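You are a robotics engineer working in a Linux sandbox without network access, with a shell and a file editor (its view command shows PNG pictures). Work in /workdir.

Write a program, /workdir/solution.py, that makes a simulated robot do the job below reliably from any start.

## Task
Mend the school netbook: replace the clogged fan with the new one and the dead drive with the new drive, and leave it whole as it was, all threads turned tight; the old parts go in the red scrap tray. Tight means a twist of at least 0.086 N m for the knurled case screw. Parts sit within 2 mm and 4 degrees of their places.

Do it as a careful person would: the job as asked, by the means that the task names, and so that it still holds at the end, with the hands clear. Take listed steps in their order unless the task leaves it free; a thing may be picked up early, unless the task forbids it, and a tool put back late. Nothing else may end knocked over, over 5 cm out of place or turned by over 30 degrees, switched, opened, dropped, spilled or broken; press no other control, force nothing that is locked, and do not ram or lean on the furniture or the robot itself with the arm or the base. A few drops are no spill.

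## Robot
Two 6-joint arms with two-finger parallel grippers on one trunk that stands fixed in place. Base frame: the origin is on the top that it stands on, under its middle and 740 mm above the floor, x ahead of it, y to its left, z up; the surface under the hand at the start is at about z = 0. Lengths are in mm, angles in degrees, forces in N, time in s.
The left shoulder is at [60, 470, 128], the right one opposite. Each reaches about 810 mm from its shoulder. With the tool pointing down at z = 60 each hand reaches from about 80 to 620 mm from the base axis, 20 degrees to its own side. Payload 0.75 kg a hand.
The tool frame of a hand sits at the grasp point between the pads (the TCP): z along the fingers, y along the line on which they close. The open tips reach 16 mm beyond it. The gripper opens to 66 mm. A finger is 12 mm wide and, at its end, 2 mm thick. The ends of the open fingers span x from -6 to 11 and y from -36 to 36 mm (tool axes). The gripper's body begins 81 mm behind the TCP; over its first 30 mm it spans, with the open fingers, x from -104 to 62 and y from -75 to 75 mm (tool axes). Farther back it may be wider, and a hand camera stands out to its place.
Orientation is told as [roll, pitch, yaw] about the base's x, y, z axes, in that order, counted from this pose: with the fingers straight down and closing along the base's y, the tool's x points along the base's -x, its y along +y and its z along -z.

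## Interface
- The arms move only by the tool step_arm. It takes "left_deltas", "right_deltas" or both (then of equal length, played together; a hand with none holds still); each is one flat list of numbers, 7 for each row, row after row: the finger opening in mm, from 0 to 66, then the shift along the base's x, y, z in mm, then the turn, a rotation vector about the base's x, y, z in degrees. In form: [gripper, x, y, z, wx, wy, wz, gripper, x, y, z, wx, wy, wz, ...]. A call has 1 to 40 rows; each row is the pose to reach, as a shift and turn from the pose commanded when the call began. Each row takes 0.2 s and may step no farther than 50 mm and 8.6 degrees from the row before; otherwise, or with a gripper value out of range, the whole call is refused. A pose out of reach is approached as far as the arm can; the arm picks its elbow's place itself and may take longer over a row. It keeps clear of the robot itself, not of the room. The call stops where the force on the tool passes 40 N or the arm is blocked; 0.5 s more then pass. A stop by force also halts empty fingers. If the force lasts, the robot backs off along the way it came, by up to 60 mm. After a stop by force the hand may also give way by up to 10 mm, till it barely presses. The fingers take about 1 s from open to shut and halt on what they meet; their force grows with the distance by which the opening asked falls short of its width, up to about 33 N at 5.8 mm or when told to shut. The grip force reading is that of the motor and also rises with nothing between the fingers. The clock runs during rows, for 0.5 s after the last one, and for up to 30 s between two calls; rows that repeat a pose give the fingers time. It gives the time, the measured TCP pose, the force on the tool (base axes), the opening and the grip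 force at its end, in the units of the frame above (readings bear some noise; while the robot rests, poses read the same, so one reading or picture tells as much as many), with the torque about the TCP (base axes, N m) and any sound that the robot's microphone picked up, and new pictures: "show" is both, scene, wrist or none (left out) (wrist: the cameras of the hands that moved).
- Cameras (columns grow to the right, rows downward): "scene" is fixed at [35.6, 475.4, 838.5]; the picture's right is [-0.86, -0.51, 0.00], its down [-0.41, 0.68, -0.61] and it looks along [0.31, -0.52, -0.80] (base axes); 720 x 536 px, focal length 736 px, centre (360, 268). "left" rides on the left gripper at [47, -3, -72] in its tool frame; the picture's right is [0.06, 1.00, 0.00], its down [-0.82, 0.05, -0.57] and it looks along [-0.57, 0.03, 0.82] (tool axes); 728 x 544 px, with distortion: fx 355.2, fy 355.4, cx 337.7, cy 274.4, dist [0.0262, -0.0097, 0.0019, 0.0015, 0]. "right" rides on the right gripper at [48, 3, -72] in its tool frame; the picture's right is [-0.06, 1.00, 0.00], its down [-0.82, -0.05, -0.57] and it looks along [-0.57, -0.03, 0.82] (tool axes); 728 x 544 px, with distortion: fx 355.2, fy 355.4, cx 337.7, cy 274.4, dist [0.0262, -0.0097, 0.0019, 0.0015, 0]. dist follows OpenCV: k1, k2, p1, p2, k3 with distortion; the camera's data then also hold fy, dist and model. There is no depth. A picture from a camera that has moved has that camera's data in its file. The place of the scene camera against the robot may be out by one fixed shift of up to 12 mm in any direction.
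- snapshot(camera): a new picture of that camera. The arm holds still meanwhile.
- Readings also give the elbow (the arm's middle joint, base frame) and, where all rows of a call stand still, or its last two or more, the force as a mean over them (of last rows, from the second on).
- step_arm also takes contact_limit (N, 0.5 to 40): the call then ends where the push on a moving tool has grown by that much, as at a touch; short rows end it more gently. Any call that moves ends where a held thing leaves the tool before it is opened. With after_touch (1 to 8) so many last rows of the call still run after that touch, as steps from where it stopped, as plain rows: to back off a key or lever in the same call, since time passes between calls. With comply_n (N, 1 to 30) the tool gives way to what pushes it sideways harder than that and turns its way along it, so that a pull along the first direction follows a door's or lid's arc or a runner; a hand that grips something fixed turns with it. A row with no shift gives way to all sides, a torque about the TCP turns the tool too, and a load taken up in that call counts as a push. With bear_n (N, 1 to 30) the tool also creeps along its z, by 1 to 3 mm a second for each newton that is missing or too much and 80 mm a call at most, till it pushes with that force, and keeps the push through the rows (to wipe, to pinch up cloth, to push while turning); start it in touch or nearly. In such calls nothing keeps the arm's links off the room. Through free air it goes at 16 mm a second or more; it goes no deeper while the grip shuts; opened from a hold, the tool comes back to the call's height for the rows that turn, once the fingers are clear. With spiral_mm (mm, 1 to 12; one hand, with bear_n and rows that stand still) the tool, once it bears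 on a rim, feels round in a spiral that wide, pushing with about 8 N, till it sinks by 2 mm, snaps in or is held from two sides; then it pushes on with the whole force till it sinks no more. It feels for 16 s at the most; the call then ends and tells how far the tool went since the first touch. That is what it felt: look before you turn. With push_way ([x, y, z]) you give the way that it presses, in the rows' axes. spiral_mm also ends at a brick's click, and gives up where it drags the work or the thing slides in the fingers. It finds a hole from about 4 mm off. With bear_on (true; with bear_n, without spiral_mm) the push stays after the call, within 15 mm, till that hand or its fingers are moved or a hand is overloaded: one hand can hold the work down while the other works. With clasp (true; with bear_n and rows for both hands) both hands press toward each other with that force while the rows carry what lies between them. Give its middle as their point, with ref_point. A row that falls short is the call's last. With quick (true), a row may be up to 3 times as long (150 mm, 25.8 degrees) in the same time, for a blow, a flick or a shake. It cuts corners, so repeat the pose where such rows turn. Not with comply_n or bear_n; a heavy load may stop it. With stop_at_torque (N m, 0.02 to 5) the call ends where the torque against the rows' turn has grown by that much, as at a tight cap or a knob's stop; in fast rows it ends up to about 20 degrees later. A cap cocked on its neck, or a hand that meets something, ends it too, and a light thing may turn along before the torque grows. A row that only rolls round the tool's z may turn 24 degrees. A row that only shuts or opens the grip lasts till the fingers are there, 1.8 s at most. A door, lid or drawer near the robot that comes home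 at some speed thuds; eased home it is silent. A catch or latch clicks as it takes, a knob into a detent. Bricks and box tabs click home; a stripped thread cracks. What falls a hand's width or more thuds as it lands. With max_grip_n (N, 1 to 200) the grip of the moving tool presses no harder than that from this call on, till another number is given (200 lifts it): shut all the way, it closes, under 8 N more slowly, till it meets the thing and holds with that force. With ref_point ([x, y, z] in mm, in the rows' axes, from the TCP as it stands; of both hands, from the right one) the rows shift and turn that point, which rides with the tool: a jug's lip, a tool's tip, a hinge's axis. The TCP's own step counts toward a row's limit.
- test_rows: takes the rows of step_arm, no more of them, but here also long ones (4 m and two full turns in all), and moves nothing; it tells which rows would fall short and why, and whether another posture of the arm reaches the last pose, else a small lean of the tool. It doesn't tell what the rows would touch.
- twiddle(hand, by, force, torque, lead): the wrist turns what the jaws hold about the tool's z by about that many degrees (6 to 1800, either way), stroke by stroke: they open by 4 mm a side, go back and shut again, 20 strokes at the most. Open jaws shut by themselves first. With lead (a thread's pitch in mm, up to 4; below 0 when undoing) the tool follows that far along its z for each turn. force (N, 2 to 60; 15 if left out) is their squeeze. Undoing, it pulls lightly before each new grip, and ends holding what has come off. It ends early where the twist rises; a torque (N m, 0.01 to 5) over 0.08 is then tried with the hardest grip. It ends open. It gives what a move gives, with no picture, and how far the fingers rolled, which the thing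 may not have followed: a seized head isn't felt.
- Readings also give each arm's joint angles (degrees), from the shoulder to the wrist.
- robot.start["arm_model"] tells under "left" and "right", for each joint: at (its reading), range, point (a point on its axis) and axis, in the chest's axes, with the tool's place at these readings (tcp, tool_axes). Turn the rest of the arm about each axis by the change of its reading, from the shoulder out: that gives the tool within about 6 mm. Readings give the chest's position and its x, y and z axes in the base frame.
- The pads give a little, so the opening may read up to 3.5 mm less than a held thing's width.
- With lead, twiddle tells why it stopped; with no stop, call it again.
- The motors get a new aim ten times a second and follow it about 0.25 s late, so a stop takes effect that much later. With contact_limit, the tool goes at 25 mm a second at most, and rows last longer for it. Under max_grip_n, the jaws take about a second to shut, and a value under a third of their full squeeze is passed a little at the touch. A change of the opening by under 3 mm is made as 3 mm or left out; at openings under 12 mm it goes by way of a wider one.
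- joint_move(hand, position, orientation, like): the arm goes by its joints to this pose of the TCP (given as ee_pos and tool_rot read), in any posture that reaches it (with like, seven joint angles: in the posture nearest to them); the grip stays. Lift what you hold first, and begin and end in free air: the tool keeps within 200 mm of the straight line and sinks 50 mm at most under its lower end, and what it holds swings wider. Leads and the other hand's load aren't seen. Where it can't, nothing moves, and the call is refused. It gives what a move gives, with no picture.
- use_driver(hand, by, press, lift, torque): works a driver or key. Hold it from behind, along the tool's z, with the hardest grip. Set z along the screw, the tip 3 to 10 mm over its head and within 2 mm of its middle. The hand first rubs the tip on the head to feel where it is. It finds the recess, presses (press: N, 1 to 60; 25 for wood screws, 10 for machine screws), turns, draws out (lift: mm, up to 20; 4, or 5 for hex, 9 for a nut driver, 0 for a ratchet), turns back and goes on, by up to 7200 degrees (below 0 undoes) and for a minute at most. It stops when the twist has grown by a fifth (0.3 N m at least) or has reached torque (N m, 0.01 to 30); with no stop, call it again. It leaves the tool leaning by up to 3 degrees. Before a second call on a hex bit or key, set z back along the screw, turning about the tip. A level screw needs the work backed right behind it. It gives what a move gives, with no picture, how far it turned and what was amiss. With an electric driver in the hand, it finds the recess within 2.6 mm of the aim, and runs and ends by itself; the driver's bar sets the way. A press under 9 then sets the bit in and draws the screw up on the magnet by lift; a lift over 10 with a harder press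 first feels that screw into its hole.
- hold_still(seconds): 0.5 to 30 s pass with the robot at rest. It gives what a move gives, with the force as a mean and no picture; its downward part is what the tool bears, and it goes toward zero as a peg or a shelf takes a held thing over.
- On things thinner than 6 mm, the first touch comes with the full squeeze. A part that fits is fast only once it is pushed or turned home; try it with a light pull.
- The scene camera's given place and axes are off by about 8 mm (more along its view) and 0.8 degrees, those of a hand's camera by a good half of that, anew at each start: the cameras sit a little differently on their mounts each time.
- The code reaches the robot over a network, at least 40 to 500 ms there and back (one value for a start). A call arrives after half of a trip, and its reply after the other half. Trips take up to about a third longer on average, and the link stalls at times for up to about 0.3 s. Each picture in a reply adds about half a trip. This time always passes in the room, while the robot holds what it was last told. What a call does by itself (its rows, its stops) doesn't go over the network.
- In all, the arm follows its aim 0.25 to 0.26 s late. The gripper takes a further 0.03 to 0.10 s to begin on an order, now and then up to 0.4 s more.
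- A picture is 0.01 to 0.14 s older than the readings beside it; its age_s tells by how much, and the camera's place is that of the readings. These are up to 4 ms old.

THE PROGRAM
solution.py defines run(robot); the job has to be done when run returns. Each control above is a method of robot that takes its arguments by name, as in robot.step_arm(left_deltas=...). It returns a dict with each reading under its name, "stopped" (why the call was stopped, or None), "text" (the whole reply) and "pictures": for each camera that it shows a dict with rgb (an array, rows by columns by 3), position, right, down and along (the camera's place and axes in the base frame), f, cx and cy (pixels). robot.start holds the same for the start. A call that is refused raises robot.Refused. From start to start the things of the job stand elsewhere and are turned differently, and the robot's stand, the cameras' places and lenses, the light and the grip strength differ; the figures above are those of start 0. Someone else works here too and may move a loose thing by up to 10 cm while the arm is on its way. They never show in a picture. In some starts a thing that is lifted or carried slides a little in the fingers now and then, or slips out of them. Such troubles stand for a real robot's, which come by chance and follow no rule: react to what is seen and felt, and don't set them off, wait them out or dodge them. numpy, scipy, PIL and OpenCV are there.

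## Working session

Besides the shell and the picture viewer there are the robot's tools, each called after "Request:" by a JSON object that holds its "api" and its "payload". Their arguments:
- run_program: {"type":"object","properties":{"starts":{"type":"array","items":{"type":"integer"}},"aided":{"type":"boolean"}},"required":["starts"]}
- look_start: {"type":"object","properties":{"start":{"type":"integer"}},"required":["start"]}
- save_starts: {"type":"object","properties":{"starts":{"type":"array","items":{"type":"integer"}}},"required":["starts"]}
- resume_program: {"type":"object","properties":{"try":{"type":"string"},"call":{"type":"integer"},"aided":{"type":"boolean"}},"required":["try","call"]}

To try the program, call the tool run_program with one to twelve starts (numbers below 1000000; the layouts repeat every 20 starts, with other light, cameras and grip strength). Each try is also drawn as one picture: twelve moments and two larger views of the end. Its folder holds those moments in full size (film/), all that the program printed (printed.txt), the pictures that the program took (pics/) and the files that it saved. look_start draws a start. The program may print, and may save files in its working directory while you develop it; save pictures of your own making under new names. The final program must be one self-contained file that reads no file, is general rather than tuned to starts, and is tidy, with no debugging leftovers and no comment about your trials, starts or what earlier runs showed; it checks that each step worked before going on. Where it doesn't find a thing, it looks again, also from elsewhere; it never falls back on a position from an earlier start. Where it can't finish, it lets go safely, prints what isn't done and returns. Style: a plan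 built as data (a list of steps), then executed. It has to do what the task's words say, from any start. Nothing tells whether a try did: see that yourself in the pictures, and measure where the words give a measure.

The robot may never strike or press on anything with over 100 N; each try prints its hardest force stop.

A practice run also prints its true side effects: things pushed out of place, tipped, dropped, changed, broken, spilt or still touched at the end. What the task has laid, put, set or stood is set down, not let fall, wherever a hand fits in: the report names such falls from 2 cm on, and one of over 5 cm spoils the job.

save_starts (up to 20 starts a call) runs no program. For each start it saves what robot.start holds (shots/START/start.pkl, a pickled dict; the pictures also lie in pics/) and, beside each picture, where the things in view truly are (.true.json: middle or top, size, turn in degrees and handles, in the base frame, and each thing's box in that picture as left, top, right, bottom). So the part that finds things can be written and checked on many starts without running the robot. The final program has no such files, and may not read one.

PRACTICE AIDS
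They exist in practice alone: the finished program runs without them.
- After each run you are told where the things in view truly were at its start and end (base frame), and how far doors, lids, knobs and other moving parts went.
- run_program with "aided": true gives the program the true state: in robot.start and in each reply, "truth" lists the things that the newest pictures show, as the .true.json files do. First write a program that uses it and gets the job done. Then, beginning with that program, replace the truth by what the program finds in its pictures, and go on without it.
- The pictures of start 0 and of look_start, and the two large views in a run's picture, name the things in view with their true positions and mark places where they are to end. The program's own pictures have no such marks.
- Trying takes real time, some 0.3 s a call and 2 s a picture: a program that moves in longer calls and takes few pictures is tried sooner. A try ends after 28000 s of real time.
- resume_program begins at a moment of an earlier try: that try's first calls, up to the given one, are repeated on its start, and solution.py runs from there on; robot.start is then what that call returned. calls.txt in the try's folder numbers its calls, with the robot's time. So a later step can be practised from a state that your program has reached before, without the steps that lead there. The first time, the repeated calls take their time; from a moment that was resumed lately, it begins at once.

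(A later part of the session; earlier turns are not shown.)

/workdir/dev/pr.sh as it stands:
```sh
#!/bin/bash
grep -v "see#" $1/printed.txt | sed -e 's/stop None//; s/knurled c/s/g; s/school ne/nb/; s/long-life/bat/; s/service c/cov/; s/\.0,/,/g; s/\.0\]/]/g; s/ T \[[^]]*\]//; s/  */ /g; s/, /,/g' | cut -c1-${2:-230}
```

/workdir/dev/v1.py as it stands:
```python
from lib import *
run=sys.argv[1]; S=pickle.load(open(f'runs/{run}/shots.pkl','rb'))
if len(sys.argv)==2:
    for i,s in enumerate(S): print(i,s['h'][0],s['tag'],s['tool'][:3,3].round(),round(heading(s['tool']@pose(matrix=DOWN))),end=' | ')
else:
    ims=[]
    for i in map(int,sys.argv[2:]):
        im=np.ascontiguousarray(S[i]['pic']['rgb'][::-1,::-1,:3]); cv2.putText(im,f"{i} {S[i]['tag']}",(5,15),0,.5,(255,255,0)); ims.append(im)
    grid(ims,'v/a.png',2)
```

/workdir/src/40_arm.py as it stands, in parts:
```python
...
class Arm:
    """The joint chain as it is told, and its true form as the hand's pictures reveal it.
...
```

Request:
{"api": "run_program", "payload": {"starts": [3,1], "aided": true}}

```text
start 3: the program ran to its end; ended at 482 s after 277 calls; force stops 0; side effects: none; picture: runs/010_start3/film.png
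truly, at the start (base frame, mm): new fan middle [410.0, -245.0, 25.0], turned -90.0 degrees; new drive middle [410.0, -350.0, 24.0], turned -90.0 degrees; service cover middle [321.0, -45.0, 54.0], turned -90.0 degrees; knurled case screw middle [277.0, 58.0, 52.0], turned -90.0 degrees; knurled case screw middle [277.0, -148.0, 52.0], turned -90.0 degrees; long-life battery middle [407.0, -45.0, 47.0], turned -90.0 degrees; clogged fan middle [320.0, 5.0, 41.0], turned -90.0 degrees; scrap tray top [390.0, 215.0, 16.0], turned -90.0 degrees; red scrap tray middle [390.0, 215.0, 23.0], turned -90.0 degrees; school netbook middle [345.0, -45.0, 33.0], turned -90.0 degrees; blue work board middle [340.0, -45.0, 11.0], turned -90.0 degrees; netbook leaflet middle [610.0, -70.0, 133.0], turned -90.0 degrees
truly, at the end (base frame, mm): new fan middle [410.0, -245.0, 25.0], turned -90.0 degrees; new drive middle [410.0, -350.0, 24.0], turned -90.0 degrees; service cover middle [114.0, 209.0, 7.0], turned -90.0 degrees; knurled case screw middle [70.0, 311.0, 10.0], turned -68.0 degrees; knurled case screw middle [70.0, 105.0, 10.0], turned 72.0 degrees; long-life battery middle [257.0, -299.0, 27.0], turned -90.0 degrees; clogged fan middle [319.0, 4.0, 41.0], turned -89.0 degrees; dead drive middle [320.0, -84.0, 40.0], turned -89.0 degrees; scrap tray top [390.0, 215.0, 16.0], turned -90.0 degrees; school netbook middle [345.0, -45.0, 33.0], turned -90.0 degrees; blue work board middle [340.0, -45.0, 11.0], turned -90.0 degrees; red scrap tray middle [390.0, 215.0, 23.0], turned -90.0 degrees; netbook leaflet middle [610.0, -70.0, 133.0], turned -90.0 degrees
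see#49 parked left share 1.00/13 corr [ 0.  0.  0.  0. -0.  0.] tip [-229.43  250.12   56.62]
[244] off t=417.4 tip [-229.43  250.12   56.62] F [-0.3  0.2 -5.6] T [-0.12, -0.02, -0.04] w 40.2 0.0 stop None  ('service c', [-231.0, 254.0, 7.0], -90.0, 0) ('knurled c', [-275.0, 356.0, 10.0], -68.0, 0) ('knurled c', [-275.0, 150.0, 10.0], 72.0, 0)
  see#50 parked left share 1.00/56 corr [-0.44  0.45 -0.38  0.02  0.06  0.01] tip [-229.98  250.39  156.7 ]
  see#51 inside left share 1.00/48 corr [-0.23 -0.   -0.22  0.02  0.05 -0.02] tip [-23.48  99.49 132.34]
  see#52 inside left share 0.76/68 corr [ 0.01 -0.01 -0.03 -0.    0.   -0.  ] tip [-21.35  55.65  93.55]
  see#53 inside left share 0.97/113 corr [-0.01 -0.24 -0.13  0.01 -0.06  0.01] tip [-26.9   55.82  70.53]
  see#54 inside left share 0.95/77 corr [-0.23 -0.22 -0.15  0.02  0.01 -0.02] tip [-1.46 -7.35 92.16]
  see#55 inside left share 1.00/37 corr [-0.24  0.   -0.2   0.01  0.03 -0.01] tip [ 27.87  57.89 107.11]
  see#56 inside left share 0.69/75 corr [ 0.85  0.08 -0.63  0.13 -0.02  0.01] tip [-25.74  44.65  80.26]
  see#57 inside right share 1.00/19 corr [ 0.  0.  0. -0.  0.  0.] tip [ -3.61 -58.37 132.57]
  see#58 inside right share 1.00/9 corr [ 0.  0.  0. -0.  0.  0.] tip [ -1.64 -47.77  82.42]
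  see#59 inside right share 0.63/52 corr [ 0.06 -0.06  0.08 -0.04 -0.01 -0.  ] tip [-25.61 -43.06  68.15]
  see#60 inside right share 1.00/56 corr [-0.03  0.   -0.02  0.04  0.   -0.04] tip [ 14.23 -29.81  89.82]
  see#61 inside right share 0.77/128 corr [-0.1   0.03  0.12 -0.04  0.04 -0.06] tip [-21.28 -45.21  95.02]
  see#62 inside right share 1.00/28 corr [-0.05  0.   -0.02 -0.01  0.    0.01] tip [ 60.97 -13.15  94.49]
  see#63 inside right share 1.00/13 corr [ 0.  0.  0. -0.  0.  0.] tip [ 58.13 -58.25  92.84]
  see#64 inside right share 1.00/60 corr [-0.14  0.01  0.07 -0.01  0.01 -0.01] tip [-57.85 -62.41  95.31]
[277] end t=481.5 tip [-57.85 -62.41  95.31] F [ 7.5 10.4 -0.1] T [-0.05, 0.09, -0.15] w 30.2 0.0 stop None  ('new fan', [65.0, -200.0, 25.0], -90.0, 0) ('new drive', [65.0, -305.0, 24.0], -90.0, 0) ('service c', [-231.0, 254.0, 7.0], -90.0, 0) ('knurled c', [-275.0, 150.0, 10.0], 72.0, 0) ('long-life', [-88.0, -254.0, 27.0], -90.0, 0) ('clogged f', [-26.0, 49.0, 41.0], -89.0, 0) ('dead driv', [-25.0, -39.0, 40.0], -89.0, 0) ('school ne', [0.0, 0.0, 33.0], -90.0, 0) ('blue work', [-5.0, 0.0, 11.0], -90.0, 0) ('red scrap', [45.0, 260.0, 23.0], -90.0, 0) ('netbook l', [265.0, -25.0, 133.0], -90.0, 0)

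start 1: the program ran to its end; ended at 462 s after 297 calls; force stops 1, the hardest at 40 N; side effects: none; picture: runs/010_start1/film.png
truly, at the start (base frame, mm): new fan middle [360.0, -195.0, 25.0], turned -90.0 degrees; new drive middle [360.0, -300.0, 24.0], turned -90.0 degrees; service cover middle [272.0, 5.0, 54.0], turned -90.0 degrees; knurled case screw middle [227.0, 108.0, 52.0], turned -90.0 degrees; knurled case screw middle [227.0, -98.0, 52.0], turned -90.0 degrees; long-life battery middle [357.0, 5.0, 47.0], turned -90.0 degrees; clogged fan middle [270.0, 55.0, 41.0], turned -90.0 degrees; scrap tray top [340.0, 265.0, 16.0], turned -90.0 degrees; red scrap tray middle [340.0, 265.0, 23.0], turned -90.0 degrees; school netbook middle [295.0, 5.0, 33.0], turned -90.0 degrees; blue work board middle [290.0, 5.0, 11.0], turned -90.0 degrees; netbook leaflet middle [562.0, -1.0, 133.0], turned -91.0 degrees
truly, at the end (base frame, mm): new fan middle [360.0, -195.0, 25.0], turned -90.0 degrees; new drive middle [360.0, -300.0, 24.0], turned -90.0 degrees; service cover middle [66.0, 245.0, 7.0], turned -85.0 degrees; knurled case screw middle [14.0, 348.0, 11.0], turned 30.0 degrees; knurled case screw middle [211.0, 153.0, 21.0], turned -82.0 degrees; long-life battery middle [205.0, -251.0, 27.0], turned -91.0 degrees; clogged fan middle [269.0, 55.0, 41.0], turned -90.0 degrees; dead drive middle [269.0, -33.0, 40.0], turned -90.0 degrees; scrap tray top [340.0, 265.0, 16.0], turned -90.0 degrees; school netbook middle [294.0, 5.0, 33.0], turned -90.0 degrees; blue work board middle [290.0, 5.0, 11.0], turned -90.0 degrees; red scrap tray middle [340.0, 265.0, 23.0], turned -90.0 degrees; netbook leaflet middle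 [562.0, -1.0, 133.0], turned -91.0 degrees
 53.26]
[264] off t=403.3 tip [-227.81  251.91   53.26] F [ 8.4  1.7 -5.8] T [-0.09, -0.07, -1.19] w 40.0 0.0 stop None {'stops so far': '1, the hardest at 40 N'} ('service c', [-229.0, 240.0, 7.0], -85.0, 0) ('knurled c', [-281.0, 343.0, 11.0], 30.0, 88) ('knurled c', [-84.0, 148.0, 21.0], -82.0, 90)
  see#50 parked left share 0.97/80 corr [-0.36  0.94  0.01  0.04  0.03  0.02] tip [-230.18  252.36  138.67]
  see#51 inside left share 0.73/45 corr [-0.   -0.02 -0.03 -0.01  0.   -0.  ] tip [-20.33  99.75 131.3 ]
  see#52 inside left share 0.78/74 corr [ 0.1  -0.16 -0.17 -0.01 -0.03 -0.  ] tip [-22.15  54.93  91.85]
  see#53 inside left share 0.96/108 corr [-0.12 -0.03 -0.26 -0.02 -0.03  0.03] tip [-24.64  51.41  77.37]
  see#54 inside left share 0.99/75 corr [-0.1   0.18 -0.3   0.04  0.02 -0.03] tip [-0.86 -3.12 89.55]
  see#55 inside left share 1.00/38 corr [-0.06 -0.   -0.06  0.01  0.01 -0.01] tip [ 26.5   53.81 106.67]
  see#56 inside left share 0.82/96 corr [-0.48 -0.03 -0.07  0.03  0.1  -0.11] tip [-27.81  42.98  82.02]
  see#57 inside right share 1.00/19 corr [ 0.  0.  0. -0. -0.  0.] tip [ -2.6  -55.86 130.78]
  see#58 inside right share 1.00/9 corr [ 0.  0.  0. -0. -0.  0.] tip [ -5.04 -47.03  78.5 ]
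  see#59 inside right share 0.57/54 corr [ 0.11 -0.06  0.04 -0.04 -0.01 -0.  ] tip [-24.87 -43.69  68.05]
  see#60 inside right share 0.98/55 corr [-0.24 -0.   -0.22  0.01  0.04 -0.01] tip [ 13.55 -30.    90.87]
  see#61 inside right share 0.72/114 corr [-0.47 -0.11  0.07 -0.08  0.05 -0.01] tip [-17.67 -43.9   93.9 ]
  see#62 inside right share 0.96/28 corr [ 0.14 -0.    0.06  0.01 -0.01 -0.02] tip [ 57.78 -13.55  96.14]
  see#63 inside right share 1.00/13 corr [ 0.  0.  0. -0. -0. -0.] tip [ 57.79 -59.39  94.95]
  see#64 inside right share 1.00/56 corr [-0.24  0.02  0.11 -0.04  0.02 -0.04] tip [-58.4  -65.31  94.97]
[297] end t=461.8 tip [-58.4  -65.31  94.97] F [ 6.  11.6 -0.2] T [-0.09, 0.15, -0.11] w 30.2 0.0 stop None {'stops so far': '1, the hardest at 40 N'} ('new fan', [65.0, -200.0, 25.0], -90.0, 0) ('new drive', [65.0, -305.0, 24.0], -90.0, 0) ('service c', [-229.0, 240.0, 7.0], -85.0, 0) ('knurled c', [-84.0, 148.0, 21.0], -82.0, 90) ('long-life', [-90.0, -256.0, 27.0], -91.0, 0) ('clogged f', [-26.0, 50.0, 41.0], -90.0, 0) ('dead driv', [-26.0, -38.0, 40.0], -90.0, 0) ('school ne', [-1.0, 0.0, 33.0], -90.0, 0) ('blue work', [-5.0, 0.0, 11.0], -90.0, 0) ('red scrap', [45.0, 260.0, 23.0], -90.0, 0) ('netbook l', [267.0, -6.0, 133.0], -91.0, 0)
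```

```bash
cd /workdir && dev/pr.sh runs/010_start3 | tail -n +3
```

```text
 goto first [-2.55 -1.13 -2.09] then [ 0.25 -0.07 -0.66 -0.06 -0.38 -0.06] True 2
 goto first [ 0.61 -0.79 1.68] then [-0.79 0.97 -0.65 -0.15 -0.22 -0.04] True 3
[24] above t=33.6 tip [18.5 97.46 52.68] F [ 0.4 -0.1 6.8] w 0.0 22.6 
[25] touch t=34.8 tip [18.57 97.51 52.36] F [ 2.8 -5.7 9.4] w 0.0 22.4 
[26] bear t=36.4 tip [18.26 97.96 51.98] F [ 1.7 -6.2 19.9] w 0.0 22.6 ('nb',[0,0,33],-90,0)
[28] shut t=39.1 tip [62.54 0.7 51.97] F [-4. -3.5 -0.3] w 53.7 33.1 ('bat',[62,0,47],-90,0)
[29] pull 6 [-0.03 0. 0.17 0.12 0.19 -0.09] t=40.5 tip [62.51 0.7 52.14] F [-0.1 -1.1 -9.5] w 53.7 33.0 ('bat',[62,0,47],-90,0) ('nb',[0,0,33],-90,0)
[30] pull 22 [ 0.28 0.15 1.11 0.88 1.01 -0.4 ] t=42.1 tip [62.82 0.85 53.08] F [ 9.7 6.5 -13.6] w 53.7 33.3 ('bat',[63,0,48],-90,1) ('nb',[0,0,33],-90,0)
[31] pull 28 [ 1.13 1.69 6.7 1.76 1.71 -0.85] t=43.5 tip [63.67 2.39 58.67] F [ 7.8 4.1 -16.2] w 53.7 32.9 ('bat',[63,1,54],-90,4) ('nb',[0,0,33],-90,0)
[35] off t=49.3 tip [ 18.53 219.49 133.65] F [ 7.5 -6.2 0.2] w 0.0 22.6 ('nb',[0,1,33],-90,0)
 goto first [ 0.19 1.05 -0.46] then [ 0.8 0.97 -0.65 0.19 -0.29 -0.25] True 1
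[39] down t=56.5 tip [ -89.72 -254.57 32.71] F [-1.8 -3.4 12.8] w 53.7 32.5 ('bat',[-90,-255,27],-90,0)
[41] open t=59.1 tip [ -87.06 -252.82 32.72] F [2.7 2.2 0.1] w 65.6 0.1 ('bat',[-88,-254,27],-90,0)
 goto first [2.03 1.02 1. ] then [-0.15 -0.4 -0.97 0.34 0.05 -0.23] True 5
 goto first [-1.54 -1.84 -0.76] then [-0.05 0.18 0.09 0.41 -0.01 -0.05] True 2
[59] rolled [-0.22 -0.4 0. ] t=85.1 tip [ -64.72 -100.91 53.49] F [ 0.5 -0.2 0.8] w 16.5 33.2 ('s',[-68,103,52],-90,0) ('s',[-68,-103,52],-150,0) ('nb',[0,0,33],-90,0)
 drift [-0.11 0.5 0.41 0.1 -0.24 -0.78] 0
 drift [-0.24 -0.22 0.53 0.1 0.07 -0.78] 0
 drift [ 0.05 2.06 2.08 0.35 0.11 -0.09] 8
 drift [-0.68 -4.5 -3.5 -0.04 -0.2 -0.61] 3
 drift [-1.73 -0.19 -0.4 -0.37 0.61 -0.41] 3
 drift [-0.37 0.58 0.68 0.07 -0.02 -0.18] 0
[106] rolled [-0.33 -0.01 0.29] t=172.4 tip [ -64.6 -101.32 56.7 ] F [-1.1 0.8 0.5] w 16.2 33.1 ('s',[-68,103,52],-90,0) ('s',[-68,-103,56],-166,0) ('nb',[0,0,33],-90,0)
 drift [-0.67 0.27 0.91 0. 0.21 -0.39] 0
[111] rolled [-0.95 0.02 -0.29] t=183.8 tip [ -63.97 -101.34 57.85] F [ 0.4 1.5 -0.1] w 16.2 33.5 ('s',[-68,103,52],-90,0) ('s',[-67,-103,57],133,0) ('nb',[0,0,33],-90,0)
 drift [-1.18 0.2 0.2 0.1 0.28 -0.27] 1
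[118] rolled [-0.55 -0.28 0.01] t=197.7 tip [ -64.35 -101.1 58.12] F [ 1.2 2. -0.1] w 16.2 33.0 ('s',[-68,103,52],-90,0) ('s',[-68,-103,56],72,0) ('nb',[0,0,33],-90,0)
 drift [ 0. -0.31 -0.03 -0.3 -0.37 0.65] 0
 goto first [0.3 0.55 6.24] then [ 0.19 -0.44 -0.45 0.19 -0.09 0.33] True 3
 goto first [-0.62 1.21 -0.42] then [ 0.12 -0.3 0.06 -0.34 0.02 0.36] True 2
[140] rolled [-0.24 -0.03 -0.6 ] t=236.2 tip [-68.03 99.54 54.09] F [ 1.4 -1.5 0.5] w 16.5 32.5 ('s',[-68,103,52],-150,0) ('s',[-68,-103,56],72,0) ('nb',[0,0,33],-90,0)
 drift [-0.37 -0.18 -0.75 -0.27 0.1 0.17] 0
 drift [-0.62 0.39 -1.04 0.01 0.17 -0.11] 0
 drift [ 0.75 0.62 -0.82 0.03 0.14 -0.06] 2
 drift [-0.8 -1.02 -1.63 -0.61 0.15 -0.15] 4
 drift [-0.77 0.48 -0.33 0.48 0.15 -0.88] 1
 drift [-0.19 -0.61 -1.49 0.11 0.07 0.48] 0
[180] rolled [-0.36 -0.84 -2.19] t=315.2 tip [-67.93 100.35 59.17] F [ 2.3 -3.2 1.4] w 16.5 33.3 ('s',[-68,104,56],-154,0) ('s',[-69,-102,56],72,0) ('nb',[0,1,33],-90,0)
 drift [-0.19 0.09 -1.69 0.22 0.03 0.2 ] 1
[187] rolled [-0.59 -0.31 0.83] t=328.9 tip [-67.69 99.82 56.74] F [ 2.9 -4.1 0.4] w 16.5 32.6 ('s',[-68,104,56],145,1) ('s',[-69,-102,56],72,0) ('nb',[0,1,33],-90,0)
 drift [-0.3 -0.51 1.89 0.26 0.11 -0.1 ] 3
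[196] rolled [ 0.98 1.26 -2.27] t=344.7 tip [-69.26 98.25 60.41] F [ 2.7 -2.9 2.4] w 16.5 33.0 ('s',[-69,102,58],84,1) ('s',[-69,-102,56],72,0) ('nb',[0,1,33],-90,0)
 drift [ 1.34 -1.38 1.82 0.13 -0.63 -0.29] 3
 goto first [-0.32 1.52 3.03] then [-0.49 0.46 -0.29 -0.3 0.09 0.05] True 5
 goto first [ 0.48 -0.41 1.48] then [-0.12 -0.14 0. -0.36 0.06 0.02] True 6
[226] shut t=391.7 tip [-23.53 -1.19 53.29] F [ 5. -8.4 0.6] w 15.1 32.6 ('cov',[-24,0,54],-90,0)
[227] pull 2 [ 0.39 -1.54 2.17 -0.5 -0.01 -0.01] t=393.1 tip [-23.15 -2.73 55.45] F [ 8.9 -16.5 -1.7] w 15.1 33.3 ('cov',[-23,-2,56],-90,1) ('s',[-69,102,56],-53,0) ('s',[-68,-104,56],72,0) ('nb',[0,0,33],-90,0)
[228] pull 3 [-0.12 -1.26 4.56 -0.59 0.09 -0.02] t=394.3 tip [-23.66 -2.45 57.84] F [-0.8 0.1 -6.6] w 15.1 33.1 ('cov',[-24,-2,59],-90,1) ('s',[-69,102,56],-53,0) ('s',[-68,-104,57],72,1) ('nb',[0,0,33],-90,0)
[229] pull 4 [ 0.56 -1.72 8.53 -0.89 -0.11 0.02] t=395.5 tip [-22.97 -2.91 61.82] F [ 3.6 -6.7 -3.6] w 15.1 33.4 ('cov',[-23,-2,63],-90,1) ('s',[-69,102,58],-67,1) ('s',[-68,-104,62],72,1) ('nb',[0,0,33],-90,0)
[231] up t=397.4 tip [-22.26 -0.78 72.85] F [-3.8 8.2 -4.7] w 15.1 33.0 ('cov',[-23,0,74],-90,1) ('s',[-68,104,70],-67,1) ('s',[-67,-102,72],72,1) ('nb',[0,0,33],-90,0)
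 goto first [0.18 0.13 0.36] then [0.18 0.13 0.36 0.09 0.24 0.21] True 1
[238] low t=408.4 tip [-229.72 248.69 17.93] F [ 1.5 -0.2 2.3] w 15.1 32.9 ('cov',[-230,251,19],-90,1) ('s',[-275,356,16],-67,1) ('s',[-275,149,17],72,1)
[240] down t=412.2 tip [-230.23 251.05 5.48] F [ 0.9 -0.8 4.6] w 15.1 32.8 ('cov',[-231,254,7],-90,0) ('s',[-275,356,10],-68,0) ('s',[-275,150,10],72,0)
[244] off t=417.4 tip [-229.43 250.12 56.62] F [-0.3 0.2 -5.6] w 40.2 0.0 ('cov',[-231,254,7],-90,0) ('s',[-275,356,10],-68,0) ('s',[-275,150,10],72,0)
[277] end t=481.5 tip [-57.85 -62.41 95.31] F [ 7.5 10.4 -0.1] w 30.2 0.0 ('new fan',[65,-200,25],-90,0) ('new drive',[65,-305,24],-90,0) ('cov',[-231,254,7],-90,0) ('s',[-275,150,10],72,0) ('bat',[-88,-254,27],-90,0) ('clogged f'
```

```bash
cd /workdir
python3 dev/v1.py 010_start3 51 53 57 59 58 61; dev/pr.sh runs/010_start1 | grep -E "pull|low|up t|down"
```

```text
[31] pull 6 [-0.03 0.11 0.08 0.1 0.1 -0.09] t=38.6 tip [62.68 1.55 54.2 ] F [ 5.8 5.8 -9.5] w 53.6 32.9 ('bat',[62,0,47],-90,0) ('nb',[0,0,33],-90,0)
[32] pull 22 [ 0.23 0.45 3.74 0.59 0.71 -0.36] t=40.1 tip [62.94 1.89 57.85] F [ 0.3 -1.8 -16.5] w 53.6 33.2 ('bat',[62,0,51],-90,1) ('nb',[0,0,33],-90,0)
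[33] pull 28 [-1.19 12.55 42.35 5.23 -0.61 -0.43] t=41.3 tip [61.52 13.99 96.47] F [-0.1 -1.9 -7.1] w 53.9 32.9 {'heard': 'pop'} ('bat',[61,9,89],-91,18) ('nb',[0,0,33],-90,0)
[43] down t=55.2 tip [ -90.13 -254.91 34.98] F [-2.6 -5. 17.9] w 53.8 32.9 ('bat',[-90,-256,27],-91,1)
[232] pull 2 [ 0.9 -0.38 1.07 -0.1 -0. -0.1 ] t=366.1 tip [-22.45 -1.11 53.81] F [-0.1 2.3 -2.6] w 15.1 33.0 ('cov',[-24,0,55],-90,0) ('s',[-69,103,56],74,0) ('s',[-69,-102,56],76,0) ('nb',[-1,1,33],-90,0)
[233] pull 3 [ 1.82 -1.51 2.77 -0.39 0.01 -0.01] t=367.2 tip [-21.53 -2.24 55.52] F [ 2.6 -4. -3.9] w 15.1 33.2 ('cov',[-23,-1,57],-90,0) ('s',[-69,103,56],70,5) ('s',[-69,-103,57],67,6) ('nb',[-1,1,33],-90,0)
[234] pull 4 [ 1.92 -1.5 3.33 -0.49 0.02 -0.01] t=368.2 tip [-21.43 -2.23 56.07] F [-0.4 3. -7.8] w 15.1 32.8 ('cov',[-23,-1,58],-90,0) ('s',[-69,103,56],67,5) ('s',[-69,-103,57],67,6) ('nb',[-1,1,33],-90,0)
[235] pull 6 [ 1.81 -1.82 6.09 -0.69 0.13 0.08] t=369.2 tip [-21.54 -2.55 58.83] F [-1.1 5. -7.1] w 15.1 33.1 ('cov',[-23,-1,60],-90,1) ('s',[-69,103,58],67,6) ('s',[-68,-103,59],67,1) ('nb',[-1,0,33],-90,0)
[236] pull 8 [ 3.44 -6.95 14.82 -2.11 -0.2 0.43] t=370.3 tip [-19.91 -7.69 67.56] F [ 0.6 -0.1 -6.2] w 15.1 33.3 ('cov',[-21,-7,69],-90,2) ('s',[-68,96,62],64,2) ('s',[-67,-109,70],68,2) ('nb',[-1,0,33],-90,0)
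[238] up t=371.7 tip [-22.76 -2.54 69.83] F [ 1. 0.9 -6.7] w 15.1 33.2 ('cov',[-24,-1,71],-90,0) ('s',[-70,102,68],63,0) ('s',[-70,-103,69],67,0) ('nb',[-1,0,33],-90,0)
[258] low t=395.0 tip [-230.39 247.26 19.04] F [-2.2 2.7 1.2] w 15.1 33.3 stop stopped in row 2 (left hand): the force on the tool passed its limit at 40 N (the readings are from after the stop); the commanded pose is now the meas
[260] down t=398.3 tip [-228.23 246.41 8.23] F [3.7 2.1 9.9] w 15.1 33.4 {'stops so far': '1,the hardest at 40 N'} ('cov',[-229,245,10],-91,1) ('s',[-276,348,9],64,2) ('s',[-84,148,21],-82,90)
```

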